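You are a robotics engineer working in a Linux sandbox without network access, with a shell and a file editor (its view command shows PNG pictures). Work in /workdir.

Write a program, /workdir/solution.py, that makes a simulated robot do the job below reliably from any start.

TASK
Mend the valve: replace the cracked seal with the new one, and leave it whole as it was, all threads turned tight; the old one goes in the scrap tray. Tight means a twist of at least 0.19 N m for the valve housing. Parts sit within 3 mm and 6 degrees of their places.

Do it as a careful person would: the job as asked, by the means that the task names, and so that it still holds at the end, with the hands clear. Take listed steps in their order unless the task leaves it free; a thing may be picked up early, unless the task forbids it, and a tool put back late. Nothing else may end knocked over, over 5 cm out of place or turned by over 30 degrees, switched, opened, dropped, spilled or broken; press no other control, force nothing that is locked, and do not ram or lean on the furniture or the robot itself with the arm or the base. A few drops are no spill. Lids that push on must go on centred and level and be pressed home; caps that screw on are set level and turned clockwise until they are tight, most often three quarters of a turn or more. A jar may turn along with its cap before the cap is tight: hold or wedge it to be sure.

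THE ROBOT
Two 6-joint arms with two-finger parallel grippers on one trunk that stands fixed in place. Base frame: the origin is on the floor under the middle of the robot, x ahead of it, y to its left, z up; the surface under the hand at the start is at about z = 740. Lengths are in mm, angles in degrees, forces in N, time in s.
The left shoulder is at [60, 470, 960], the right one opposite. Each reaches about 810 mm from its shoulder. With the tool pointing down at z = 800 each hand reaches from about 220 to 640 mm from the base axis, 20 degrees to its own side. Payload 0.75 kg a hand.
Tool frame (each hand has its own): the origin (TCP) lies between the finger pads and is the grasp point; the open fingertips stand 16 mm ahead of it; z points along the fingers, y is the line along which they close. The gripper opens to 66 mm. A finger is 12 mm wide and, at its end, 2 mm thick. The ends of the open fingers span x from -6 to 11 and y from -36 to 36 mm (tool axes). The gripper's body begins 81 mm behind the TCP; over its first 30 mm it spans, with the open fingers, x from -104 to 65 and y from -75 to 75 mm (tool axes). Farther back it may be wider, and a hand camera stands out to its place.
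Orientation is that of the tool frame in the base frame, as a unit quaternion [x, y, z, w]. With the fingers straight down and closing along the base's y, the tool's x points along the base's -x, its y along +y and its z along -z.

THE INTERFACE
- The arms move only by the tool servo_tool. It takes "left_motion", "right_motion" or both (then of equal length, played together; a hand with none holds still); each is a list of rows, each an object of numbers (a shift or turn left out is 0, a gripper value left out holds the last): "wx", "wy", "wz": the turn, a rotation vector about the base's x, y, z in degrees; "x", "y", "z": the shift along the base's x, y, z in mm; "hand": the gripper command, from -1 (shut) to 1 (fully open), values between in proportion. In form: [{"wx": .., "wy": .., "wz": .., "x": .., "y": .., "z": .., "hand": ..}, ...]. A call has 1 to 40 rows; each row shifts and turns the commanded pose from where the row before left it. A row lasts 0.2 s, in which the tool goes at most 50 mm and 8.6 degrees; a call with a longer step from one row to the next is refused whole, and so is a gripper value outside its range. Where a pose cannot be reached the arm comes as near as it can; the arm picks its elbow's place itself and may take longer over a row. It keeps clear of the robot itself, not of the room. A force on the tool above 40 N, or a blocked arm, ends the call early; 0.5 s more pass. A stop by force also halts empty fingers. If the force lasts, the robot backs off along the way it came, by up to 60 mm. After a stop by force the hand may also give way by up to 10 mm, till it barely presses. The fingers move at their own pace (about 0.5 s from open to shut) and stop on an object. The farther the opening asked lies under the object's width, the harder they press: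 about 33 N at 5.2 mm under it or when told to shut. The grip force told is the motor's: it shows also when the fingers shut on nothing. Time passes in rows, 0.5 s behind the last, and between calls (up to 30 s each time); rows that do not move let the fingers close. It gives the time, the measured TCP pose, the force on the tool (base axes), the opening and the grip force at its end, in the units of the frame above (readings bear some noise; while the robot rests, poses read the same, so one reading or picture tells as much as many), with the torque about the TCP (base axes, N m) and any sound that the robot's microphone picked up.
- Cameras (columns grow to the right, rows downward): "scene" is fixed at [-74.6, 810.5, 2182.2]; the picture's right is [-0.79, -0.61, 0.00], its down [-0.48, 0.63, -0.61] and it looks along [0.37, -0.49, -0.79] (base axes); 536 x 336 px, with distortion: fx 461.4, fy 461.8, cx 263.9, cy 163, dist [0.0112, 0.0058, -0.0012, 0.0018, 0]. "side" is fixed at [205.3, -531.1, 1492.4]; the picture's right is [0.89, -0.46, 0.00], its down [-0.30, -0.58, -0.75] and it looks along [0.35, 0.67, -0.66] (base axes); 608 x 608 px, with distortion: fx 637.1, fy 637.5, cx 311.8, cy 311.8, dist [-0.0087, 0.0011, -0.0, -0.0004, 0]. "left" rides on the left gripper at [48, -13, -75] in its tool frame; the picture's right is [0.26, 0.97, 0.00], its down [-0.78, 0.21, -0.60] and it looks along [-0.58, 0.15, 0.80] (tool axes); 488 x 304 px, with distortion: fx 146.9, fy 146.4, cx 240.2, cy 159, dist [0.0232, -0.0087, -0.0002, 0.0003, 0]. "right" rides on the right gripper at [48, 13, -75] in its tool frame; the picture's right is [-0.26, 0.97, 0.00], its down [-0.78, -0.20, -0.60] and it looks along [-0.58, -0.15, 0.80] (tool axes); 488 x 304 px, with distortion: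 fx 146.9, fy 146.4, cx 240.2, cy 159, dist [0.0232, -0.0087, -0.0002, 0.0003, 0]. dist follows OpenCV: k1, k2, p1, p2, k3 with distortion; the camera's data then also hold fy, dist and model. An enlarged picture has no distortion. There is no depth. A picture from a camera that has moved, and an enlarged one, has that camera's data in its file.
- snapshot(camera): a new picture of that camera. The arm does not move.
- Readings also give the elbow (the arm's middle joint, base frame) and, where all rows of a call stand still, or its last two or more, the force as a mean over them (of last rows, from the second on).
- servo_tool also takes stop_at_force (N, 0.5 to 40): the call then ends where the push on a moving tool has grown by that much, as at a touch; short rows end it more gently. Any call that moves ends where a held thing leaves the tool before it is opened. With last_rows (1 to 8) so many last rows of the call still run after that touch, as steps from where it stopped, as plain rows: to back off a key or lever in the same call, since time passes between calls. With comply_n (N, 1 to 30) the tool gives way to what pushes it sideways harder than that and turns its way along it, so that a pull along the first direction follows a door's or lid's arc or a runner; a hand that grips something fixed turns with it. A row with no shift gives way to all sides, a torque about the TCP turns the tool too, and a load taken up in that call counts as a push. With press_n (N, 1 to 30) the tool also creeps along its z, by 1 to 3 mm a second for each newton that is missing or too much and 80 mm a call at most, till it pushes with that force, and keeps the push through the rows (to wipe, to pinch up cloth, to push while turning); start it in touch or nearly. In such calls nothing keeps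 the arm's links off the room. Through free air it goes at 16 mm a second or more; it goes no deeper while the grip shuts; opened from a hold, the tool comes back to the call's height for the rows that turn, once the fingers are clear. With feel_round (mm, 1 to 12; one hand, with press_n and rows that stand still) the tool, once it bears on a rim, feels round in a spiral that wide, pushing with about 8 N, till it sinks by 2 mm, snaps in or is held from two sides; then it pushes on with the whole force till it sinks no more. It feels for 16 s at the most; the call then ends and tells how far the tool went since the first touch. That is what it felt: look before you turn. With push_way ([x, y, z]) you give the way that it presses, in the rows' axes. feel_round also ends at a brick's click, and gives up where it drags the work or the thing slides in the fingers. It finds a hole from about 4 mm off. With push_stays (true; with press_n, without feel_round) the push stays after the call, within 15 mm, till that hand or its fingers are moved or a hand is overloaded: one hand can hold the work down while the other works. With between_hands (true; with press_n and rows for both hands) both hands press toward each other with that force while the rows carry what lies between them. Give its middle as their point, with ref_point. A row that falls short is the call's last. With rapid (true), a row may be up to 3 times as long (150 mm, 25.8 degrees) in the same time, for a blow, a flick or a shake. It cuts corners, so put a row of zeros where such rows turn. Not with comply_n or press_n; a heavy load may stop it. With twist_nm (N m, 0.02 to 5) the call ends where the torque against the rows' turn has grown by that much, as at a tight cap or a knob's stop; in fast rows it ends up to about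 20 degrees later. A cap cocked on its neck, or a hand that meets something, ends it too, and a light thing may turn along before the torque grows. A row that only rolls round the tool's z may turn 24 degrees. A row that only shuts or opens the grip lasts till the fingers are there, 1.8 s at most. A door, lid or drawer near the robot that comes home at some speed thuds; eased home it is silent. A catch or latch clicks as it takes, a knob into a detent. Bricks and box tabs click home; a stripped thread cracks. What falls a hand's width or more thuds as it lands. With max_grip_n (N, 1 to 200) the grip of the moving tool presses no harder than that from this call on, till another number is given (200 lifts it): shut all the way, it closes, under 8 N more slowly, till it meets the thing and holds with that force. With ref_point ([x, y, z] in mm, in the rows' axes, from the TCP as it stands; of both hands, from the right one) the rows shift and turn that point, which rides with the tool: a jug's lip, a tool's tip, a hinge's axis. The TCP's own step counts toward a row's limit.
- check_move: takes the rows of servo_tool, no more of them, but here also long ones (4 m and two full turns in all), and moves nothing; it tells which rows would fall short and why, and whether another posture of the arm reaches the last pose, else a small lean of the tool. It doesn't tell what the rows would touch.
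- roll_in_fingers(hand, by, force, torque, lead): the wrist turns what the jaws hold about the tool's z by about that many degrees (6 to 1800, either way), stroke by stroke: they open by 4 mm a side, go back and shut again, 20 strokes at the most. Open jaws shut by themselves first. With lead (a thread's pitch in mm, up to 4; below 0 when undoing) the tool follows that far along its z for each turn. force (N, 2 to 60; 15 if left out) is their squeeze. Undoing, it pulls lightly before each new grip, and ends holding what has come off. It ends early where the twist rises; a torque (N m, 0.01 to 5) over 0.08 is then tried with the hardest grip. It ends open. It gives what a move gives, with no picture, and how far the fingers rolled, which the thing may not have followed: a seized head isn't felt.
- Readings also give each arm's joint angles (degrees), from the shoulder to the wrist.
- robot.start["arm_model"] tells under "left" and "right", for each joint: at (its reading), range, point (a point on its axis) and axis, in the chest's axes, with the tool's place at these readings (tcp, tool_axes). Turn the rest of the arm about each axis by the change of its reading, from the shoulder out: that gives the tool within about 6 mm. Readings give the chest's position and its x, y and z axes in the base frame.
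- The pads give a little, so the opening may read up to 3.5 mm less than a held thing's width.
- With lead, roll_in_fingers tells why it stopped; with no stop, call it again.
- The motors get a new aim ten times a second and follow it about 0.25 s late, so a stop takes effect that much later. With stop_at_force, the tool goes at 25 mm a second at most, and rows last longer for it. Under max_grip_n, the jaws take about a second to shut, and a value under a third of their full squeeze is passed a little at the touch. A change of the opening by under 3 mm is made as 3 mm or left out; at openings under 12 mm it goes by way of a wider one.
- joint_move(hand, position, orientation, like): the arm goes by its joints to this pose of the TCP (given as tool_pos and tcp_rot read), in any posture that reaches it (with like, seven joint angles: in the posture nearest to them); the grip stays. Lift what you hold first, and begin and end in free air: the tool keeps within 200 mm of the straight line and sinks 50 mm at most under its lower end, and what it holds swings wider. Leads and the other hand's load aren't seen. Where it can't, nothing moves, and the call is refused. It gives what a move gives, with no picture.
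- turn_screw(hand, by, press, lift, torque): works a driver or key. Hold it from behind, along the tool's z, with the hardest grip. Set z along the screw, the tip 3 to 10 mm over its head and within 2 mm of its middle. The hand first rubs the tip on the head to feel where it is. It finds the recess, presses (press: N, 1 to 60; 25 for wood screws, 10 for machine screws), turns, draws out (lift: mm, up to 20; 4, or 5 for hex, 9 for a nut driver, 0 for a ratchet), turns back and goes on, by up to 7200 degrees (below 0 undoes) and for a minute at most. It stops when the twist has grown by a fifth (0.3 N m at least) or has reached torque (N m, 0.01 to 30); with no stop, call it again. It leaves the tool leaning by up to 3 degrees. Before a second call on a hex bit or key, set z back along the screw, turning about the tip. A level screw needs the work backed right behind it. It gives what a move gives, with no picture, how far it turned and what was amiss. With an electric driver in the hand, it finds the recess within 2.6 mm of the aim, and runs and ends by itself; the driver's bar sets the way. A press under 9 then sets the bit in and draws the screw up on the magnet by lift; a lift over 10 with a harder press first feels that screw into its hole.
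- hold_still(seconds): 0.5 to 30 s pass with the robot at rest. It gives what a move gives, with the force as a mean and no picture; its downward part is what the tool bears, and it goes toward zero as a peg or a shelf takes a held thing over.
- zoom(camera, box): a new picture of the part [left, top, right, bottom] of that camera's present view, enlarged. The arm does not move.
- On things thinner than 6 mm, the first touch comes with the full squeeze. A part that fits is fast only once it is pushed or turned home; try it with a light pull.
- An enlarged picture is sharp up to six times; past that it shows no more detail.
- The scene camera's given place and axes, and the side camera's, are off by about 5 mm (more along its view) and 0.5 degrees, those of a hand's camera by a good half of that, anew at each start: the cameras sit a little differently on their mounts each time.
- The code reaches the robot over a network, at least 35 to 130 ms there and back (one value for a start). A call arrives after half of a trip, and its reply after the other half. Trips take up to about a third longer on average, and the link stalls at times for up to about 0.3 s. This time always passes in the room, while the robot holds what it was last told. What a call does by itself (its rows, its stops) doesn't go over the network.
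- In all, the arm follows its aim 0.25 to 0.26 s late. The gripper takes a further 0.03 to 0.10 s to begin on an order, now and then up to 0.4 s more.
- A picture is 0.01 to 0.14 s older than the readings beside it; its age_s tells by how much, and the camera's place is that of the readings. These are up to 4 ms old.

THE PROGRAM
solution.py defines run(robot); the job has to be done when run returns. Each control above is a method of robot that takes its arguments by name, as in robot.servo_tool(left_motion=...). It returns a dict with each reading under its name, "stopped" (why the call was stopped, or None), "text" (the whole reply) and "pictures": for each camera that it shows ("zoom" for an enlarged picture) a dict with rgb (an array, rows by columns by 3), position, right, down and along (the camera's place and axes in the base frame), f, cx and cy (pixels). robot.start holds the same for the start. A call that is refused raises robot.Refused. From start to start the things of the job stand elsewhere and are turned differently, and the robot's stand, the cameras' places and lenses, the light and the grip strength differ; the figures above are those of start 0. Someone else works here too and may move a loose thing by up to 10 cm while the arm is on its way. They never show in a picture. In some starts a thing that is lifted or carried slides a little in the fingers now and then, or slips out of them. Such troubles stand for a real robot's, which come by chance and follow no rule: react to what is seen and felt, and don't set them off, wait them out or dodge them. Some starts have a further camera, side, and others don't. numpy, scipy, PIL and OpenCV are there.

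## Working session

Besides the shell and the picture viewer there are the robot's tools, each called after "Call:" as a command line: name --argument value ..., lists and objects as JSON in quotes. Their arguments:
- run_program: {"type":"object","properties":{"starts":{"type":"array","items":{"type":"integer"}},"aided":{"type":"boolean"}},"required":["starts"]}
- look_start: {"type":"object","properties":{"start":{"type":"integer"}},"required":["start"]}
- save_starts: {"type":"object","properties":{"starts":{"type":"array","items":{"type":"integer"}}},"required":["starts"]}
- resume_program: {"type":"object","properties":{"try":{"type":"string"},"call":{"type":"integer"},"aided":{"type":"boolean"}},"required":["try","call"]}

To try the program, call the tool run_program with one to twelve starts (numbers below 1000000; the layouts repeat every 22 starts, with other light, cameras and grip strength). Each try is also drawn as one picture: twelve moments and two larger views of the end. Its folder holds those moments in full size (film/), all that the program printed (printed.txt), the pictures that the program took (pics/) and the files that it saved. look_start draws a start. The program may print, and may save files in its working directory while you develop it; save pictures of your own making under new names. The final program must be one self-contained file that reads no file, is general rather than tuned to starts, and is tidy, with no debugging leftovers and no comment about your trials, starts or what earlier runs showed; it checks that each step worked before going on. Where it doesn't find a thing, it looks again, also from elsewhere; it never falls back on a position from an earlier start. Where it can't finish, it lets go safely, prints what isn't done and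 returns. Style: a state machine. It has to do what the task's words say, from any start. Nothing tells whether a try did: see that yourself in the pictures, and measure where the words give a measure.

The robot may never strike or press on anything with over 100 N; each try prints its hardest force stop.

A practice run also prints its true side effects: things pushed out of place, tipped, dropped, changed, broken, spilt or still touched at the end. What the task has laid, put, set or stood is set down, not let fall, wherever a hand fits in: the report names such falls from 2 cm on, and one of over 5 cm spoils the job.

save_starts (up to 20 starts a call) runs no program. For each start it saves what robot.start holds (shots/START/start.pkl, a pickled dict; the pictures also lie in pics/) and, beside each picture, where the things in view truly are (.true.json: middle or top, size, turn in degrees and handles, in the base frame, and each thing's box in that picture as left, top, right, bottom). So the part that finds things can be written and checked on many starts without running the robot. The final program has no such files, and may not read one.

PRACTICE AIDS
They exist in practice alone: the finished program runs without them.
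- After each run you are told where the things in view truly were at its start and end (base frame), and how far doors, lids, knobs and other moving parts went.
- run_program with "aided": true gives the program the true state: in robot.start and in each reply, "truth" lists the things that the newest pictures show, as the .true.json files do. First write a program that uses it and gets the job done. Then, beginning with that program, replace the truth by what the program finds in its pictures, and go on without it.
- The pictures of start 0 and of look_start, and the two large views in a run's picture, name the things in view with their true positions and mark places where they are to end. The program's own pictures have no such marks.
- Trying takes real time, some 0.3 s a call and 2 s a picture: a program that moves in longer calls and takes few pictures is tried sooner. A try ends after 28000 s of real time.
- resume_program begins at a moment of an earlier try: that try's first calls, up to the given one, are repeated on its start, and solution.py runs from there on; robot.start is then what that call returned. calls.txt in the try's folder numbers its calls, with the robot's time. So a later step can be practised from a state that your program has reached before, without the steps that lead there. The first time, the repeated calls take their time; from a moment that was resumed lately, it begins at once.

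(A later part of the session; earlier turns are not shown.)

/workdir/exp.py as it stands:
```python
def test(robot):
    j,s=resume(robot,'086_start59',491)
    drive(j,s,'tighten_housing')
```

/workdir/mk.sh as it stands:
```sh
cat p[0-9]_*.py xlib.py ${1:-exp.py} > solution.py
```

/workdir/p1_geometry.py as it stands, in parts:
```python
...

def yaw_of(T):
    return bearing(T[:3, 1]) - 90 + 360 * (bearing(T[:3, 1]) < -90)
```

```bash
cd /workdir && cat p3_things.py p8_run.txt xlib.py
```

```text
# ---------------------------------------------------------------- the things of the job

TABLE = 740.0
HERE = np.eye(4)


def both_fingers(points):
    return [Block("black", np.array(points, float) * [1, side, 1]) for side in (1, -1)]


# The hand's frame is the tool's, moved to the middle between the fingertips.
TIPS = pose([3.6, 0, 16])
FINGER_ENDS = both_fingers([(x, y, 0) for x in (-5, 5) for y in (0.1, 1.7)]
                           + [(15.1, 6, -54), (15.7, 25.2, -54), (-24.3, 5.4, -54), (-24, 22, -54)])
KNUCKLES = both_fingers([(x, y, z) for x, z in ((15, -54), (19, -60), (21, -72), (16, -84), (-32, -84), (-30, -66))
                         for y in (6, 27)])


def fingers(shapes, width):
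    return [(shape, pose([0, side * width / 2, 0])) for shape, side in zip(shapes, (1, -1))]


def placed(body, T):
    return [(shape, T @ place) for shape, place in body]


def solid(colour, corners, light=1.0):
    return [(Turned(colour, corners, light), HERE)]


def lining(colour, radius, height):
    """The shaded wall of a bore."""
    return solid(colour, [(radius - 0.03, 0), (radius, 0), (radius, height + 0.01), (radius - 0.03, height + 0.01)], 0.5)


def hollow(colour, radius, height):
    """A dark round opening."""
    return solid(colour, [(0, height), (radius, height), (radius, height + 0.02), (0, height + 0.02)], 0.4)


class Thing:
    """Something rigid, with its origin in the middle of its underside, that rides on a carrier.

    tips is the height at which the fingertips take it, width how wide it is there, seat its height on the piston.
    falls lists the other ways in which it can lie: the tilt, and the height and width of the band to take it by.
    """

    def __init__(self, name, colour, radius, height, shapes, tips=0, width=0, seat=0, falls=()):
        self.name, self.colour, self.radius, self.height, self.shapes = name, colour, radius, height, shapes
        self.tips, self.width, self.seat, self.falls = tips, width, seat, falls
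        self.carrier, self.offset, self.riders, self.fixed = None, HERE, [], False

    @property
    def place(self):
        return self.offset if self.carrier is None else self.carrier.place @ self.offset

    @property
    def spot(self):
        return self.place[:3, 3]

    @property
    def soft(self):
        return "seal" in self.name

    @property
    def round(self):
        return isinstance(self.shapes[0][0], Turned)

    @property
    def shadow(self):
        """The dark table seen through its bore."""
        deep = self.name in ("lid", "float", "collar")
        return solid(self.colour, [(0, 0), (12.8, 0), (12.8, 0.02), (0, 0.02)], 0.5) if deep else []

    @property
    def top(self):
        return apply(self.place, self.corners())[:, 2].max()

    @property
    def bottom(self):
        return apply(self.place, self.corners())[:, 2].min()

    @property
    def level(self):
        """Its height on its carrier."""
        return self.offset[2, 3]

    def lying(self, spot, tip, way):
        """Its pose on the table with its middle over the spot, tipped so far toward this bearing."""
        axes = turn(tip * heading(way + 90))
        lowest = (self.shapes[-1][0].a @ [-np.sin(np.radians(tip)), np.cos(np.radians(tip))]).min()
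        return pose([*(spot - axes[:, 2] * self.height / 2)[:2], TABLE - lowest], axes)

    def put(self, carrier, offset):
        if carrier is not self.carrier:
            if self.carrier is not None:
                self.carrier.riders.remove(self)
            if carrier is not None:
                carrier.riders.append(self)
        self.carrier, self.offset = carrier, offset

    def leave(self, carrier, place):
        self.put(carrier, inv(carrier.place) @ place)

    def lose(self):
        if not self.fixed:
            self.put(None, self.place)

    def body(self, without=None):
        return self.shapes + [piece for rider in self.riders if rider is not without
                              for piece in placed(rider.body(without), rider.offset)]

    def corners(self):
        """Points round the thing and its riders, in its own frame."""
        own = [self.radius * heading(a) + z * UP for a in range(0, 360, 45) for z in (0, self.height)]
        return np.vstack([own] + [apply(rider.offset, rider.corners()) for rider in self.riders])


def make_valve():
    block = [(slab("wood", 62, 62, 3, [(0, 0, 1.1), (0, 19.8, 1.4)]), HERE)]
    base = solid("grey", [(0, 19.8), (42.1, 19.8), (42.1, 25.8, 0.8), (25.7, 25.8), (25.7, 35), (20.5, 35),
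                          (20.5, 47, 0.8), (16.5, 47), (16.5, 29), (0, 29)])
    return Thing("valve", "wood", 88, 20, block + base)


def make_stand():
    return Thing("stand", "wood", 32, 27, solid("wood", [(0, 0), (32, 0), (32, 7.5, 0.8), (17, 7.5), (17, 20, 1),
                                                         (11, 20), (11, 27, 1.5), (0, 27)]))


def make_tray():
    p = slab("yellow", 50, 65, 10, [(0, 0, 2), (0, 25, 1)]).points
    floor_and_walls = (p[:, 2] < 4, p[:, 0] < 0, p[:, 0] > 0, p[:, 1] < 0, p[:, 1] > 0)
    return Thing("scrap tray", "yellow", 78, 25, [(Block("yellow", p[part]), HERE) for part in floor_and_walls])


def make_housing():
    return Thing("housing", "white", 29.5, 76, lining("white", 26.5, 76)
                 + solid("white", [(26.5, 0), (29.46, 0, 0.5), (29.46, 76, 0.7), (26.5, 76)]), 62, 59)


def make_piston():
    return Thing("piston", "white", 16, 106, hollow("white", 8.9, 106)
                 + solid("white", [(0, 0), (16.1, 0, 1), (16.1, 18), (12.13, 18), (12.13, 106, 1.2), (0, 106)]), 89, 24)


def make_seal(name, colour):
    return Thing(name, colour, 25, 4, solid(colour, [(12.55, 0), (25.05, 0, 1.05), (25.05, 4, 1.05), (12.55, 4)]),
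                 -4, 50, 18)


def make_collar():
    return Thing("collar", "orange", 22, 16, lining("orange", 12.8, 16)
                 + solid("orange", [(12.8, 0), (22.1, 0, 0.6), (22.1, 3.4, 0.8), (17.1, 3.4), (17.1, 16, 1.2),
                                    (12.8, 16)]), 6.5, 34, 22, [(112, 2, 44), (180, 2, 44)])


def make_float():
    return Thing("float", "blue", 24, 24, lining("blue", 12.8, 24)
                 + solid("blue", [(12.8, 0), (24, 0, 2), (24, 24, 2), (12.8, 24)]), 7, 48, 38, [(90, 12, 48)])


def make_lid():
    return Thing("lid", "grey", 29.5, 18, lining("grey", 13, 18)
                 + solid("grey", [(13, 0), (26, 0), (26, 6), (29.45, 6), (29.45, 18, 2.3), (13, 18)]), 8.5, 59, 62,
                 [(90, 11, 59), (180, 11, 59)])


def make_funnel():
    return Thing("funnel", "green", 19, 38, hollow("green", 16.6, 38)
                 + solid("green", [(0, 0), (8.8, 0), (8.8, 10), (12.7, 10), (12.7, 24), (19, 34.5), (19, 38, 0.5),
                                   (0, 38)]), 23, 34.5, 96, [(76, 35, 37), (180, 17, 25.4)])


def underside(piston):
    """The piston's dark bore and its lowest ring as they show from below, against any light background."""
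    foot = hollow("black", 9, -0.05) + solid("table", [(0, 0), (16.1, 0, 1), (16.1, 18), (0, 18)])
    return foot + [piece for ring in piston.riders[:1] for piece in placed(ring.shapes, ring.offset)]




def run(robot):
    job, failures = Job(robot), Counter()
    state = job.next_state()
    for _ in range(200):
        try:
            state()
            state = job.next_state()
        except job.troubles as trouble:
            print(f"{state.__name__}: {trouble}")
            failures[state.__name__] += 1
            if failures[state.__name__] > 6:
                break
            state = job.recover
        if state is None:
            print("the valve is mended")
            return
    job.give_up()
import pickle, io, sys, copyreg, os
np.set_printoptions(precision=2,suppress=True,linewidth=200)
LOG=[]; HIST=[]; DEV=dict(n=0,quiet=False)
def keep(view,tag,fit=None,**k):
    LOG.append(dict(tag=tag,rgb=view.rgb,f=view.f,c=view.c,dist=view.dist,hidden=view.hidden,camera=view.camera,marks=getattr(fit,'marks',None),good=getattr(fit,'good',None),**k))
def flush(): open('hist.txt','w').write('\n'.join(HIST)); pickle.dump(LOG,open('log.pkl','wb'))
class Counted:
    def __init__(s,robot): s.r=robot; s.start=robot.start; s.Refused=robot.Refused
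    def __getattr__(s,k):
        if k.startswith('__') or k=='r': raise AttributeError(k)
        f=getattr(s.r,k)
        def g(*a,**kw):
            DEV['n']+=1; r=f(*a,**kw)
            if 'truth' in r and r.get('pictures'): DEV['truth']={t['name']:t for t in r['truth'] if 'centre' in t}
            if 't' in r: HIST.append('%d t%.1f %s '%(DEV['n'],r['t'],k[:5])+' | '.join('%s F%s w%.1f'%(np.array(r[h+'_tool_pos'])-[0,0,740],np.array(r[h+'_wrist_force']).round(),r[h+'_gripper_width']) for h in ('left','right')))
            snd=[l for l in r['text'].split('\n') if l.startswith('heard')]
            if snd or r.get('stopped') or 'out of reach' in r['text']: print('   ! call',DEV['n'],k,snd or '',(r.get('stopped') or '')[:90],'REACH' if 'out of reach' in r['text'] else '')
            return r
        return g
NAMES={'piston':'valve piston','new seal':'new seal','cracked seal':'cracked seal','collar':'backing collar','float':'valve float','housing':'valve housing','lid':'housing lid','funnel':'overflow funnel','stand':'seal stand','scrap tray':'scrap tray','valve':'valve housing'}
def miss(thing,T):
    t=DEV.get('truth',{}).get(NAMES[thing.name])
    if not t: return ''
    return 'err %s tilt %.1f/%d'%((apply(T,[0,0,64 if thing.name=='valve' else thing.height/2])-t['centre']).round(1),tilt(T),t['tilt'])
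_fit=Hand.fit
def logged_fit(self,thing,*a,**k):
    view,fit=_fit(self,thing,*a,**k); keep(view,'%s %s %.2f'%(self.side[0],thing.name,fit.share),fit,T=fit.T,guess=thing.place,n=DEV['n'])
    if not DEV['quiet']: print('   #%d %s %s %.2f n%d'%(len(LOG)-1,self.side[0],thing.name,fit.share,fit.count),gap(view.camera@fit.T,thing.place).round(1)[:5],miss(thing,view.camera@fit.T))
    return view,fit
Hand.fit=logged_fit
_shove=Hand.shove
def logged_shove(self,*a,**k):
    n=DEV['n']; p=a[0].spot; r=_shove(self,*a,**k)
    if not DEV['quiet']: print('   shove',DEV['n']-n,'calls, short %.1f'%r,'F',F(self),'work moved',(a[0].spot-p).round(1))
    return r
Hand.shove=logged_shove
def tr(a,*names):
    T={t['name']:t for t in a.robot.snapshot(camera=a.side).get('truth',[]) if 'centre' in t}
    return ' '.join('%s%s/%d/y%d'%(n,np.array(t['centre']).astype(int),t['tilt'],t['yaw']) for n in names for k,t in T.items() if k.endswith(n))
def F(a): return np.array(a.reply[a.side+'_wrist_force'])
def status(a,tag=''):
    H=a.place; print(tag,'t',a.reply['t'],H[:3,3].round(1),'q',a.q.round(),'F',F(a),'M',a.reply[a.side+'_moment'],'w',a.width)
def snap(a,tag,pts=None): keep(a.look(pts),tag)
class P(pickle.Pickler):
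    def persistent_id(s,o):
        if isinstance(o,Counted): return 'robot'
        if isinstance(o,type) and globals().get(o.__name__) is o and o.__module__==Hand.__module__: return o.__name__
def save(name,obj):
    f=io.BytesIO(); P(f).dump((obj,DEV['n'])); open(name+'.pkl','wb').write(f.getvalue())
def restore(robot,path):
    u=pickle.Unpickler(open(path,'rb')); c=Counted(robot); u.persistent_load=lambda k: c if k=='robot' else globals()[k]
    obj,DEV['n']=u.load(); return obj
def run(robot):
    out=sys.stdout; sys.stdout=f=open('full.txt','w'); end='END ok'
    try: test(robot)
    except Exception as e:
        import traceback; traceback.print_exc(file=f); end='END %r'%e+('' if isinstance(e,Trouble) else str([(t.name,t.lineno) for t in traceback.extract_tb(e.__traceback__)][2:]))
    finally:
        flush(); f.close(); sys.stdout=out; L=open('full.txt').read().split('\n')
        print('\n'.join([l[:220] for l in L if l.startswith(('>>','TROUBLE'))]+[l for l in L if l.startswith('==')][-1:]+[end]))
def setup(robot): return Job(Counted(robot))
_learn=Arm.learn
def logged_learn(self,*a):
    r=_learn(self,*a)
    if self.surprise>20 or not r: print('   surprise %.0f'%self.surprise,r)
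    return r
Arm.learn=logged_learn
def resume(robot,tr,call):
    import glob
    j,name=restore(robot,glob.glob('/workdir/runs/%s*/cp%d.pkl'%(tr,call))[0])
    for t,m in ((j.lid,make_lid),(j.collar,make_collar),(j.float,make_float),(j.funnel,make_funnel)): t.falls=m().falls
    for t in (j.old,j.new,j.piston,j.stand,j.tray,j.valve,j.housing): t.falls=()
    return j,getattr(j,name)
def drive(j,state=None,until=None):
    state=state or j.next_state()
    while state is not None:
        print('==',state.__name__,'call',DEV['n'],'t',j.left.reply['t']); save('cp%d'%DEV['n'],(j,state.__name__))
        if state.__name__==until: break
        try: state(); state=j.next_state()
        except (Trouble,j.left.robot.Refused) as e:
            import traceback
            print('TROUBLE',state.__name__,'call',DEV['n'],e,[t.name for t in traceback.extract_tb(e.__traceback__)][2:5]); DEV['tr']=DEV.get('tr',0)+1
            if DEV['tr']>DEV.get('most',8):
                print('== give_up'); j.give_up(); raise
            state=j.recover
_gauge=Hand.gauge
def logged_gauge(self,ring,carrier,heights):
    r=_gauge(self,ring,carrier,heights); print('   gauge',ring.name,r,'%.1f'%ring.level,miss(ring,ring.place)); return r
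Hand.gauge=logged_gauge
_close=Hand.close_on
def logged_close(self,thing,*a,**k):
    z=self.place[:3,3]-thing.spot; f=F(self)
    try: return _close(self,thing,*a,**k)
    finally:
        if not DEV['quiet']: print('   close',thing.name,'at',z.round(1),'->',(self.place[:3,3]-thing.spot).round(1),'w',self.width,'F',f,F(self))
Hand.close_on=logged_close
def trace(a,*names,every=1):
    send=a.send; p=a.partner
    def g(*x,**k):
        r=send(*x,**k)
        if DEV['n']%every==0: print('>>',DEV['n'],(a.place[:3,3]-[0,0,TABLE]).round().astype(int),F(a).round().astype(int),a.width,'|',(p.place[:3,3]-[0,0,TABLE]).round().astype(int),F(p).round().astype(int),'rel %.1f'%(a.place-p.place)[2,3],tr(a,*names) if names else '')
        return r
    a.send=g
def untrace(a): del a.send
def resync(j,robot):
    for a in (j.left,j.right): a.take_reading(robot.start); a.lose_aim()
_fallen=Hand.sight_fallen
def logged_fallen(self,thing,spot):
    global best_fit
    b=best_fit; got=[]
    def bf(view,*a): f=b(view,*a); got.append((view,f)); return f
    best_fit=bf
    try: r=_fallen(self,thing,spot)
    finally: best_fit=b
    v,f=max(got,key=lambda g:g[1].share*g[1].sound); keep(v,'%s %s fallen %.2f'%(self.side[0],thing.name,f.share),f,T=f.T,n=DEV['n'],spot=spot)
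    print('   #%d fallen'%(len(LOG)-1),thing.name,r,' '.join('%d'%(100*f.share*f.sound) for v,f in got),miss(thing,v.camera@f.T)); return r
Hand.sight_fallen=logged_fallen
```

```bash
cd /workdir && cat p4_arm.py
```

```text
# ---------------------------------------------------------------- the arms

JOINTS = [0, 1, 3, 4, 5, 6]
STILL = np.zeros(6)
STAR = np.vstack([np.zeros(3), np.eye(3), -np.eye(3)])


class Trouble(Exception):
    """A step did not work."""


class OutOfReach(Trouble):
    """A pose is beyond the arm."""


def cross_matrix(v):
    return np.cross(np.eye(3), v)


def carried(offset):
    """Maps a shift and turn about one point to those about a point at this offset from it."""
    M = np.eye(6)
    M[:3, 3:] = -np.radians(cross_matrix(offset))
    return M


class Chain:
    """An arm's kinematics as its motors read them."""

    def __init__(self, start, side):
        model, chest = start["arm_model"][side], np.array(start["chest position"])
        self.at, self.range = np.array(model["at"])[JOINTS], np.array(model["range"])[JOINTS]
        self.points, self.axes = np.array(model["point"])[JOINTS] + chest, unit(np.array(model["axis"])[JOINTS])
        self.tool = pose(model["tcp"] + chest, Rotation.from_matrix(np.transpose(model["tool_axes"])).as_matrix())

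    def forward(self, q):
        """The tool's pose, and its shift and turn for a degree of each joint."""
        T, points, axes = np.eye(4), [], []
        for point, axis, R in zip(self.points, self.axes, turn(self.axes * (q - self.at)[:, None])):
            points.append(apply(T, point))
            axes.append(T[:3, :3] @ axis)
            T = T @ pose(point - R @ point, R)
        T = T @ self.tool
        return T, np.vstack([np.radians(np.cross(axes, T[:3, 3] - points)).T, np.transpose(axes)])


def solve(forward, goal, q):
    """The joint angles near q at which forward gives the goal, or None."""
    for _ in range(40):
        T, J = forward(q)
        miss = gap(goal, T)
        if np.abs(miss).max() < 0.005:
            return q
        step = np.linalg.solve(J.T @ J + 1e-4 * np.eye(6), J.T @ miss)
        q = q + step * min(1, 15 / np.abs(step).max())
    return None


class Arm:
    """Moves one hand by its true pose.

    The true pose is the read one plus errors that a Kalman filter learns from pictures: joint offsets, sag,
    offsets of the hand and of the mount, and a rest that holds only near the last picture's posture.
    Each joint sticks within a band of its command, so commands lead by the band's edge.
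    """

    ERRORS = np.r_[[2.5] * 6, [0.6] * 3, [3] * 3, [1] * 3, [12, 12, 3, 0.5, 0.5, 2], [0.8] * 3, [0.2] * 3]
    LAGS = np.r_[4, 4, 8, 0.7, 0.7, 0.4, [0.6] * 6, 0.04, 0.2, 0.08, 0.08, 0.08, 0.08, 0.05, 0.3, 0.2, 0.1, 0.1, 0.1]
    STICKING = np.array([0.06, 0.12, 0.12, 0.1, 0.12, 0.15])
    STIFFNESS = np.array([150, 240, 280, 60, 200, 60])

    def __init__(self, robot, side):
        self.robot, self.side, self.chain = robot, side, Chain(robot.start, side)
        self.shoulder, self.partner = self.chain.points[1], None
        self.take_reading(robot.start)
        self.aim_q, self.aim = self.q, self.chain.forward(self.q)[0]
        self.lags = np.r_[np.zeros(12), 0.16, 1.05, 0.3, 0.2, 0.2, 0.3, np.zeros(6)]
        self.lag_doubt = np.diag(self.LAGS ** 2)
        self.eye_read = self.eye = inv(self.chain.tool @ TIPS) @ View(robot.start["pictures"][side]).read
        self.errors, self.doubt, self.seen_q = np.zeros(27), np.diag(self.ERRORS ** 2), self.q
        self.picture_size = robot.start["pictures"][side]["rgb"].shape[1::-1]
        self.lens = View(robot.start["pictures"][side])

    def take_reading(self, reply):
        read = pose(reply[self.side + "_tool_pos"], Rotation.from_quat(reply[self.side + "_tcp_rot"]).as_matrix())
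        q = np.array(reply[self.side + "_joint angles"])[JOINTS]
        T, J = self.chain.forward(q)
        weight = 1 / np.array([0.12] * 3 + [0.04] * 3) ** 2
        self.q = q + np.linalg.solve((J.T * weight) @ J + np.eye(6) / 0.04 ** 2, (J.T * weight) @ gap(read, T))
        self.width, self.twist = reply[self.side + "_gripper_width"], reply[self.side + "_moment"][2]
        self.reply = reply

    def call(self, name, **arguments):
        reply = getattr(self.robot, name)(**arguments)
        self.take_reading(reply)
        self.partner.take_reading(reply)
        self.stopped = reply["stopped"] or ("out of reach" if "out of reach" in reply["text"] else None)
        if self.stopped or name == "joint_move":
            self.lose_aim()
        if reply["stopped"]:
            self.partner.lose_aim()

    def heard(self, sound):
        return any(line.startswith("heard") and sound in line for line in self.reply["text"].split("\n"))

    # The true pose.

    def nearness(self, q):
        return np.exp(-np.sum(((q - self.seen_q) / [20, 20, 25, 20, 25, 50]) ** 2))

    def model(self, q):
        """The hand's true pose, and its rates by the joints and by the errors."""
        e, near = self.errors, self.nearness(q)
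        sag = np.zeros((6, 3))
        sag[[1, 2, 4], [0, 1, 2]] = self.chain.forward(q)[1][2, [1, 2, 4]] / 8
        tool, J = self.chain.forward(q + e[:6] + sag @ e[6:9])
        T = tool @ TIPS @ pose(e[9:12], turn(e[12:15]))
        J = carried(T[:3, 3] - tool[:3, 3]) @ J
        mount = carried(T[:3, 3] - self.shoulder)
        T = nudged(T, mount @ e[15:21] + near * e[21:])
        return T, J, np.hstack([J, J @ sag, np.kron(np.eye(2), T[:3, :3]), mount, near * np.eye(6)])

    @property
    def place(self):
        return self.model(self.q)[0]

    def learn(self, view, fit, place, play=STILL):
        """Takes in that the picture shows a thing at place, give or take the shifts and turns of play.

        Tells whether that is believable; if it is not, nothing is learnt.
        """
        near = self.nearness(view.q)
        fade = np.r_[np.ones(21), [0.95 * near] * 6]
        self.errors, self.seen_q = self.errors * fade, view.q
        self.doubt = self.doubt * np.outer(fade, fade) + np.diag((1 - fade ** 2) * self.ERRORS ** 2)
        seen = place @ inv(fit.T) @ inv(self.eye)
        G = np.kron(np.eye(2), (seen @ self.eye)[:3, :3].T) @ carried(place[:3, 3] - seen[:3, 3])
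        slack = carried(seen[:3, 3] - place[:3, 3]) * play
        noise = ((6 + 600 * (1 - fit.share) ** 2) * np.linalg.inv(G.T @ fit.info @ G)
                 + np.diag([0.1] * 3 + [0.03] * 3) ** 2 + slack @ slack.T)
        before = self.errors
        for _ in range(3):
            T, _, A = self.model(view.q)
            weight, news = np.linalg.inv(A @ self.doubt @ A.T + noise), gap(seen, T) + A @ (self.errors - before)
            gain = self.doubt @ A.T @ weight
            self.errors = before + gain @ news
        self.surprise = news @ weight @ news
        if self.surprise > 60:
            self.errors = before
            return False
        self.doubt = self.doubt - gain @ A @ self.doubt
        view.camera = self.model(view.q)[0] @ self.eye
        return True

    # Looking.

    def look(self, points=None):
        """A picture from the hand's camera, enlarged to hold these points if any are given."""
        if points is None:
            view = View(self.robot.snapshot(camera=self.side)["pictures"][self.side])
        else:
            uv = self.lens.project(apply(inv(self.place @ self.eye), points))
            view = zoom(self.robot, self.side, uv, self.picture_size)
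        view.q = solve(self.chain.forward, view.read @ inv(TIPS @ self.eye_read), self.q)
        view.q = self.q if view.q is None else view.q
        view.camera = self.model(view.q)[0] @ self.eye
        view.hide([(shape, inv(self.eye) @ T) for shapes in (FINGER_ENDS, KNUCKLES)
                   for shape, T in fingers(shapes, self.width)], 0.008)
        return view

    def find_fingers(self):
        """Finds where the camera sits on the hand from where it sees the open fingers."""
        view = self.look(apply(self.place, [(x, y, z) for x in (-12, 12) for y in (-42, 42) for z in (6, -15)]))
        view.hidden[:] = 0
        view.hide([(shape, inv(self.eye) @ T) for shape, T in fingers(KNUCKLES, self.width)], 0.15)
        body, guess = fingers(FINGER_ENDS, self.width), inv(self.eye)
        fit = max((Fit(view, body, pose(size * way) @ guess, [4, 4, 4, 0.2, 0.2, 0.2])
                   for size in (4, 9) for way in STAR), key=lambda fit: fit.merit)
        if fit.share > 0.88:
            self.eye = inv(fit.T)
        return fit.share > 0.88

    # Moving.

    def joints_for(self, goal, q=None):
        q = solve(lambda q: self.model(q)[:2], goal, self.q if q is None else q)
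        if q is None:
            raise OutOfReach(f"the {self.side} hand does not reach {goal[:3, 3].round()}")
        return q

    def lead_rates(self, q, way):
        """How the lead that each joint's command needs, going that way, depends on the lags."""
        T, J = self.chain.forward(q)
        offset = np.linalg.solve(J.T @ J + 1e-4 * np.eye(6), J.T) @ block_diag(np.eye(3), T[:3, :3])
        return np.hstack([offset, np.diag(J[2] / 8), np.diag(way), np.eye(6)])

    def command(self, q, way=STILL):
        return q + self.lead_rates(q, way) @ self.lags

    def rows(self, aims, grip=None):
        """The rows, by their argument's name, that command these joint angles one after another."""
        rows = []
        for q in aims:
            T = self.chain.forward(q)[0]
            rows.append(dict(zip(("x", "y", "z", "wx", "wy", "wz"), map(float, gap(T, self.aim)))))
            self.aim, self.aim_q = T, q
            if grip is not None:
                rows[-1]["hand"] = float(np.clip(grip / 33 - 1, -1, 1))
        return {self.side + "_motion": rows}

    def send(self, aims, grip=None, **options):
        """Commands these joint angles; tells why the call stopped early, if it did."""
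        self.call("servo_tool", **self.rows(aims, grip), **options)
        return self.stopped

    def lose_aim(self):
        self.aim_q = self.command(self.q)
        self.aim = self.chain.forward(self.aim_q)[0]
        self.lag_doubt[:6, :6] += np.diag(2 * self.LAGS[:6]) ** 2

    def follow(self, path, free=True, **options):
        """Leads the joints along the path and eases them; in free air, learns the lags from where they end."""
        start, last, way, aims = self.q, self.q, STILL, []
        for q in path:
            moves = np.abs(q - last) > 0.03
            way, last = np.where(moves, np.sign(q - last), way), np.where(moves, q, last)
            aims.append(self.command(q, way))
        stopped = self.send(aims + [aims[-1]] * 2 + [self.command(path[-1])], **options)
        drift = 0.02 + 0.004 * np.abs(path[-1] - start).max()
        self.lag_doubt[18:, 18:] += np.diag(drift * self.LAGS[18:] / 0.2) ** 2
        if free and not stopped:
            A = self.lead_rates(self.q, way)[way != 0]
            noise = np.diag(self.STICKING[way != 0] ** 2)
            gain = self.lag_doubt @ A.T @ np.linalg.inv(A @ self.lag_doubt @ A.T + noise)
            self.lags = self.lags + gain @ ((aims[-1] - self.q)[way != 0] - A @ self.lags)
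            self.lag_doubt = self.lag_doubt - gain @ A @ self.lag_doubt
        return stopped

    def line(self, goal, speed):
        """Joint angles, one for each row, along the straight way to the goal."""
        start = self.place
        way = gap(goal, start)
        rows = max(np.linalg.norm(way[:3]) / (0.2 * speed), np.linalg.norm(way[3:]) / min(0.1 * speed, 5.0))
        count = int(np.clip(1.3 * rows + 2, 2, 37))
        u = np.arange(1, count + 1) / count
        path = [self.q]
        for share in u - 0.3 * np.sin(2 * np.pi * u) / (2 * np.pi):
            path.append(self.joints_for(nudged(start, share * way), path[-1]))
        return path[1:]

    def move(self, goal, speed=120, **options):
        return self.follow(self.line(goal, speed), **options)

    def settle(self, goal, within=0.4, tries=8):
        """Closes the last gap: by the whole arm, and the last millimetre by the wrist alone."""
        for i in range(tries):
            T, J, _ = self.model(self.q)
            miss = gap(goal, T)
            if np.linalg.norm(miss[:2]) > 1.5 or abs(miss[2]) > 2 or np.abs(miss[3:]).max() > 0.8:
                self.move(goal, 20)
            elif np.linalg.norm(miss[:2]) > within:
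                self.follow([self.q + np.r_[0, 0, 0, np.linalg.solve(J[[0, 1, 5], 3:], [*miss[:2], 0])]])
            else:
                return i
        return tries

    def swing(self, goal, like):
        """Goes to the goal by the joints, in the posture near like."""
        q = self.joints_for(goal, like)
        T = self.chain.forward(self.command(q))[0]
        self.call("joint_move", hand=self.side, position=T[:3, 3].tolist(),
                  orientation=Rotation.from_matrix(T[:3, :3]).as_quat().tolist(), like=np.insert(q, 2, 0).tolist())

    def push(self, q, force, way=STILL):
        """Two rows' commands that lead to the posture q and push there with this force (a vector)."""
        aim = self.command(q, way) + np.degrees(np.degrees(force @ self.chain.forward(q)[1][:3]) / 1000 / self.STIFFNESS)
        return [(self.aim_q + aim) / 2, aim]

    def shove(self, work, goal, most, step):
        """Goes to the goal along the work's axis, with up to most newtons; tells how far it fell short.

        Where the other hand holds the work it pushes back, and the goal moves with the work.
        """
        other, home = self.partner, self.partner.q
        goal, force, trim, stalls = inv(work.place) @ goal, 0.0, np.zeros(6), 0
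        sign = np.sign((goal - inv(work.place) @ self.place)[2, 3])

        def left():
            return sign * (goal - inv(work.place) @ self.place)[2, 3]

        def press(q, newtons):
            push = sign * newtons * work.place[:3, 2]
            back = other.rows(other.push(home, -0.7 * push)) if work.carrier is other else {}
            return self.send(self.push(q, push, np.clip((q - self.q) / 0.05, -1, 1)), **back)

        for _ in range(150):
            before = left()
            if before < 0.4 or stalls > 3 or self.heard("snap"):
                break
            trim = np.clip(0.9 * trim + 0.4 * gap(along(work.place, -sign * before) @ goal, self.place), -3, 3)
            if press(self.joints_for(nudged(along(work.place, -sign * max(before - step, 0)) @ goal, trim)), force):
                force, stalls = 0.6 * force, stalls + 1
                continue
            gained = before - left()
            stalls += force >= most and gained < 0.3
            force = np.clip(force + np.clip(min(step, before) - gained, -3, 1 + (most - force) / 3), 0, most)
        short = left()
        press(self.q, 0)
        return short


def zoom(robot, camera, uv, size):
    """An enlarged picture of the box round these pixels."""
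    size = np.array(size)
    low, high = uv.min(0), uv.max(0)
    half = np.clip((high - low).astype(float) / size, 1 / 6, 1).max() * size / 2
    middle = np.clip((low + high) / 2, half, size - half)
    box = np.round(np.r_[middle - half, middle + half]).astype(int)
    return View(robot.zoom(camera=camera, box=box.tolist())["pictures"]["zoom"])
```

```bash
cd /workdir && cat p5_hands.py
```

```text
# ---------------------------------------------------------------- what a hand can do

REACH = 575  # of the wrist, from the shoulder
BENCH = np.array([[200, -600], [720, 800]])  # the corners of the part of the table that the hands can use
PALM = 88.7  # behind the fingertips
HAND_BODY = [(45, 0), (65, 35), (120, 85)]  # radius, and the height over the fingertips at which it begins


def resting(T, like):
    """The pose T, brought to the height and the tilt of another."""
    axis = np.linalg.norm(like[:2, 2]) * heading(bearing(T[:3, 2])) + like[2, 2] * UP
    return pose([*T[:2, 3], like[2, 3]], aligned(T[:3, 2], axis) @ T[:3, :3])


def turned_about(T, point, vector):
    return pose(point) @ pose(axes=turn(vector)) @ pose(-np.asarray(point, float)) @ T


def aligned(axis, target):
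    """The least turn that takes one unit vector to another."""
    return turn(unit(np.cross(axis, target)) * np.degrees(np.arccos(np.clip(axis @ target, -1, 1))))


class Hand(Arm):
    """An arm that sees, takes and lays the things on a table."""

    def __init__(self, robot, side, table):
        super().__init__(robot, side)
        self.table, self.riders, self.grip, self.snapped = table, [], 0.0, False

    def call(self, name, **arguments):
        super().call(name, **arguments)
        self.snapped |= self.heard("snap")
        for hand in (self, self.partner):
            if hand.held and hand.width < hand.grip - (15 if hand.held.soft else 5):
                thing = hand.held
                thing.lose()
                raise Trouble(f"the {thing.name} has slipped out of the {hand.side} hand")

    @property
    def held(self):
        return self.riders[0] if self.riders else None

    def distance(self, point):
        return np.linalg.norm((point - self.shoulder)[:2])

    def axes_at(self, point, lean=0.0, twist=0.0):
        """The hand's axes with its camera looking away from the shoulder."""
        return hand_axes(bearing(point - self.shoulder) + twist, lean)

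    def over(self, thing, height, lean=0.0, twist=0.0):
        """The hand's pose with the fingertips on the thing's axis."""
        axes = aligned(UP, thing.place[:3, 2]) @ self.axes_at(thing.spot, lean, twist)
        return along(pose(along(thing.place, height + 4)[:3, 3], axes), 4)

    def stretch(self, goal):
        """How far the wrist is from the shoulder with the hand at the goal."""
        return np.linalg.norm(along(goal, -200)[:3, 3] - self.shoulder - self.errors[15:18])

    def lean_for(self, point):
        """The least lean at which the fingertips reach the point with ease."""
        for lean in range(0, 56, 2):
            if self.stretch(pose(point, self.axes_at(point, lean))) < REACH:
                return lean
        raise OutOfReach(f"the {self.side} hand does not reach {point.round()}")

    # Seeing.

    def scenery(self, thing, near, view):
        """The shapes, in the camera's frame, of all that is near a point, but for one thing."""
        pieces = [piece for other in self.table.riders + self.riders + self.partner.riders
                  if other is not thing and np.linalg.norm((other.spot - near)[:2]) < 200
                  for piece in placed(other.body(thing), other.place)]
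        if self.partner.held:
            pieces += placed(fingers(FINGER_ENDS, self.partner.width), self.partner.place)
        return placed(pieces, inv(view.camera))

    def fit(self, thing, shift, tip, body=None, guess=None):
        """Looks at a thing that may be off by shift (mm) and tip (degrees), and fits its shape, or this body.

        With a guess, the thing is expected there instead of at its place, and turned any way.
        """
        place, widen = thing.place if guess is None else guess, 1 + shift / thing.radius
        view = self.look(apply(place, thing.corners() * [widen, widen, 1]))
        if thing.colour == "yellow":
            view.pale()
        others, spread = self.scenery(thing, place[:3, 3], view), [shift] * 3 + [tip, tip, 0.01 if thing.round else 2 * tip]
        if body is thing.shapes:
            others += placed(thing.body()[len(body):], inv(view.camera) @ place)
        spins = [0] if guess is None or thing.round or thing.fixed else range(0, 180, 15)
        fits = [best_fit(view, body or thing.body(), inv(view.camera) @ place @ pose(axes=turn(spin * UP)), spread, others)
                for spin in spins]
        return view, max(fits, key=lambda fit: fit.merit)

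    def sight_fallen(self, thing, spot):
        """Tells whether a thing lies near the spot on its side or upside down, rather than upright."""
        view = self.look(apply(pose(spot), 1.7 * thing.corners()))
        others, fits = self.scenery(thing, spot, view), []
        for tip, *_ in [(0,), *thing.falls]:
            body, spread = thing.body() + ([] if tip else thing.shadow), 10 if tip % 180 else 3
            for way in range(0, 360, 30 if tip % 180 else 360):
                guess = inv(view.camera) @ thing.lying(spot, tip, way)
                fits.append(best_fit(view, body, guess, [8, 8, 8, spread, spread, 0.01], others))
        fit = max(fits[1:], key=lambda fit: fit.share * fit.sound)
        fallen = fit.sound and fit.share > max(fits[0].share + 0.05, 0.5)
        if fallen:
            thing.leave(self.table, view.camera @ fit.T)
        return fallen

    def sight(self, thing, shift=5, tip=1.5, guess=None):
        """Looks at a thing that stands on the table, and learns from it where it and the hand are."""
        body, like = thing.body() + thing.shadow, pose((thing.place if guess is None else guess)[:3, 3])
        view, fit = self.fit(thing, shift, tip, body, guess)
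        if not fit.sound or thing.fixed:
            return fit.sound and self.learn(view, fit, thing.place)
        if thing.name == "valve" or not thing.riders:
            self.learn(view, fit, resting(view.camera @ fit.T, like), [50, 50, 0, 0, 0, 50])
        place, spin = resting(view.camera @ fit.T, like), 0.01 if thing.round else 2
        fit = Fit(view, body, inv(view.camera) @ place, [3, 3, 0.04, 0.02, 0.02, spin], self.scenery(thing, place[:3, 3], view))
        if fit.sound:
            thing.leave(thing.carrier if guess is None else self.table, resting(view.camera @ fit.T, like))
        return fit.sound

    def outlook(self, point, distance, lean=0):
        """A pose from which the camera sees the point past the fingers."""
        for lean in range(lean, 61, 5):
            goal = pose(point, self.axes_at(point, lean)) @ pose([-40, 0, -distance])
            if self.stretch(goal) < REACH - 20:
                return goal
        raise OutOfReach(f"the {self.side} hand cannot look at {point.round()}")

    def spot_out(self, thing, mark):
        """Looks for the colour of the mark, a part of the thing, and tries the likeliest patches."""
        height = (inv(thing.place) @ mark.place)[2, 3] + 0.8 * mark.height
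        found = [(abs(np.log(width / 1.8 / mark.radius + 1e-6)), point - height * UP)
                 for point, width in patches(self.look(), mark.colour, TABLE + height)
                 if (BENCH[0] < point[:2]).all() and (point[:2] < BENCH[1]).all()]
        return any(thing.falls and self.sight_fallen(thing, spot)
                   or self.sight(thing, 7, 4, pose(spot, thing.place[:3, :3] if thing.fixed else None))
                   for misfit, spot in sorted(found, key=lambda f: f[0])[:4] if misfit < 0.7)

    def search(self, thing, mark, around):
        """Looks for a thing, first around a point and then from ever farther off."""
        for dx, dy in ((0, 0), (-110, 0), (0, 130), (0, -130), (90, 0), (-110, 200), (-110, -200)):
            point = np.r_[np.clip(around[:2] + [dx, dy], BENCH[0] + 60, BENCH[1] - 120), TABLE]
            try:
                self.go(self.outlook(point, 300, 10))
            except OutOfReach:
                continue
            if self.spot_out(thing, mark):
                return True
        return False

    def measure(self, thing, tip=4, bare=False):
        """Measures how a thing lies on its carrier; if bare, without trusting the places of what rides on it."""
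        if thing.soft and self.grip < 46.5:
            return
        body = thing.shapes if bare else None
        view, fit = self.fit(thing, 3, tip, body)
        if fit.share < 0.6:
            view, fit = max((view, fit), self.fit(thing, 8, 12, body), key=lambda seen: seen[1].share * seen[1].sound)
        if fit.sound:
            thing.leave(thing.carrier, view.camera @ fit.T)
        elif thing.riders and not bare:
            self.measure(thing, 1, True)
        else:
            raise Trouble(f"the {thing.name} does not lie as it should")

    def gauge(self, ring, carrier, heights):
        """Looks for a ring on the carrier's axis, at about one of these heights, and notes where it sits."""
        ring.put(None, ring.place)
        view = self.look(np.vstack([apply(along(carrier.place, h), 1.2 * ring.corners()) for h in heights]))
        axis = inv(view.camera) @ carrier.place
        others = self.scenery(ring, carrier.spot, view)
        fit = max((Fit(view, ring.body(), along(axis, h), [1.5, 1.5, 5, 1, 1, 0.01], others) for h in heights),
                  key=lambda fit: fit.merit)
        found = (inv(axis) @ fit.T)[:3, 3]
        if fit.sound and np.linalg.norm(found[:2]) < 5:
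            ring.put(carrier, pose(found[2] * UP))
        return ring.carrier is carrier

    # Moving.

    def straight(self, goal, speed=120, **options):
        stopped = self.move(goal, speed, **options)
        if stopped:
            raise (OutOfReach if stopped == "out of reach" else Trouble)(f"the {self.side} hand stopped: {stopped}")

    def clear_height(self, a, b):
        """How high the fingertips must be to pass from a to b over all that is in the way."""
        body = list(HAND_BODY)
        if self.held:
            body.append((self.held.radius + 8, self.held.bottom - self.place[2, 3]))
        way = a[:2] + np.linspace(0, 1, 40)[:, None] * (b - a)[:2]
        tops = [(np.linalg.norm(way - thing.spot[:2], axis=1).min() - thing.radius, thing.top)
                for thing in self.table.riders + self.partner.riders] + [(0, TABLE + 5)]
        return 15 + max(top - height for far, top in tops for radius, height in body if far < radius)

    def go(self, goal, speed=120):
        """Goes to the goal: up, across and down as far as needed."""
        here = self.place
        height = self.clear_height(here[:3, 3], goal[:3, 3])
        if np.linalg.norm((goal - here)[:2, 3]) > 12:
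            if here[2, 3] < height - 3:
                self.straight(raised(here, height - here[2, 3]), min(speed, 60))
            if goal[2, 3] < height - 3:
                self.straight(raised(goal, height - goal[2, 3]), speed)
                speed = min(speed, 60)
        self.straight(goal, speed)

    def rise(self, height, speed=50):
        self.straight(raised(self.place, height - self.place[2, 3]), speed, free=False)

    def carrying(self, place, axes):
        """The hand's pose, with about these axes, that has the held thing on the axis of place."""
        T = pose(axes=axes) @ self.held.offset
        R = aligned(T[:3, 2], place[:3, 2])
        return pose(place[:3, 3] - R @ T[:3, 3], R @ axes)

    def slide(self, work, goal, most):
        """Like shove for a loose fit: in whole strokes, since parts that pause on the way tend to catch."""
        goal = inv(work.place) @ goal

        def left():
            return (goal - inv(work.place) @ self.place)[2, 3]

        for _ in range(6):
            self.move(work.place @ goal, 25, free=False, stop_at_force=24)
            step = np.clip(left(), -7, 7)
            if abs(step) < 3 or self.shove(work, along(work.place, step - left()) @ goal, most, 2) > 5 or abs(left()) < 3:
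                break
        return abs(left())

    # Taking and laying.

    def jaws(self, width, force=200):
        self.send([self.aim_q] * (3 if width else 8), grip=width, max_grip_n=force)

    def close_on(self, thing, width=None, force=200):
        self.jaws(0, force)
        if not -5 < self.width - (width or thing.width) < 3:
            raise Trouble(f"the fingers missed the {thing.name}")
        self.grip = self.width

    def release(self, carrier, place=None, opening=66):
        thing = self.held
        thing.leave(carrier, thing.place if place is None else place)
        self.jaws(opening)

    def reach_down(self, thing, tips, lean=0.0, twist=0.0):
        """Lowers the fingertips along the thing's axis to this height."""
        self.straight(self.over(thing, tips + 6, lean, twist), 30)
        self.settle(self.over(thing, tips + 6, lean, twist), 0.6)
        self.straight(self.over(thing, tips, lean, twist), 15, free=False)

    def grasp(self, thing, lean=0.0, twist=0.0):
        """Comes down over a thing whose place is known, and takes it."""
        lowest = TABLE - 0.5
        if thing.name == "piston":
            self.jaws(thing.width + 16)
        else:
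            lowest = max(lowest, thing.carrier.spot[2] + thing.carrier.height - PALM)
        self.reach_down(thing, max(thing.tips, lowest - thing.spot[2]), lean, twist)
        if thing.soft and thing.carrier is self.table:
            self.close_on(thing, thing.width - 5, 6)
        else:
            self.close_on(thing)
        thing.leave(self, thing.place)

    def confirm(self, thing, shift):
        if not self.sight(thing, shift):
            thing.lose()
            raise Trouble(f"the {thing.name} is not where it was")

    def approach(self, thing, above, shift, lean=0.0):
        """Hovers over a thing on the table and makes sure where it is."""
        self.go(self.over(thing, thing.top - thing.spot[2] + above, lean))
        self.confirm(thing, shift)

    def pick(self, thing, lean=0.0):
        """Takes a thing up from where it lies."""
        for above, shift in ((45, 10), (15, 3)):
            self.approach(thing, above, shift, lean)
        self.grasp(thing, lean)
        self.rise(self.place[2, 3] + 25, 30)

    def pick_fallen(self, thing, yaw, lean):
        """Takes a thing up that lies on its side or upside down, with the fingers across it."""
        _, band, width = min(thing.falls, key=lambda fall: abs(fall[0] - tilt(thing.place)))

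        def before(distance):
            axis = thing.place[:3, 2]
            across = (bearing(axis) - yaw + 90) % 180 - 90 if axis[2] > -0.8 else 0
            grip = along(pose(apply(thing.place, band * UP), hand_axes(yaw + across, lean)), 6)
            lack = max(TABLE + 5 * abs(np.sin(np.radians(lean))) - grip[2, 3], 0)
            return along(grip, -distance - lack / np.cos(np.radians(lean)))

        for distance in (65, 40):
            self.go(before(distance), 70)
            self.measure(thing, 8)
        self.straight(before(14), 30)
        self.settle(before(14), 0.6)
        self.straight(before(0), 15, free=False)
        self.close_on(thing, width)
        thing.leave(self, thing.place)
        self.rise(self.place[2, 3] + 25, 30)

    def lay(self, carrier, place, twist=0.0):
        """Sets the held thing down at a place and lets go."""
        thing, axes = self.held, self.axes_at(place[:3, 3], twist=twist)
        self.go(self.carrying(raised(place, 30), axes), 90)
        self.measure(thing)
        goal = self.carrying(place, axes)
        goal = raised(goal, max(place[2, 3] - goal[2, 3], 0))
        self.straight(raised(goal, 6), 30)
        self.straight(raised(goal, -2.5), 15, free=False)
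        self.release(carrier, resting(thing.place, place), min(2 * thing.radius + 10, 66))
        self.rise(max(thing.top, carrier.spot[2] + carrier.height) + 25)
        self.jaws(66)
```

```bash
cd /workdir && python3 - <<'E'
s=open('p1_geometry.py').read()
i=s.index('def yaw_of(T):')
open('p1_geometry.py','w').write(s[:i])
E
grep -n "yaw_of" p*.py xlib.py; printf 'def test(robot):\n    drive(setup(robot))\n' > exp.py; sh mk.sh; python3 -c "import ast;ast.parse(open('solution.py').read())"; mkdir -p old/v088 && cp p[0-9]_*.py p8_run.txt xlib.py old/v088/
```

```text
(no output)
```

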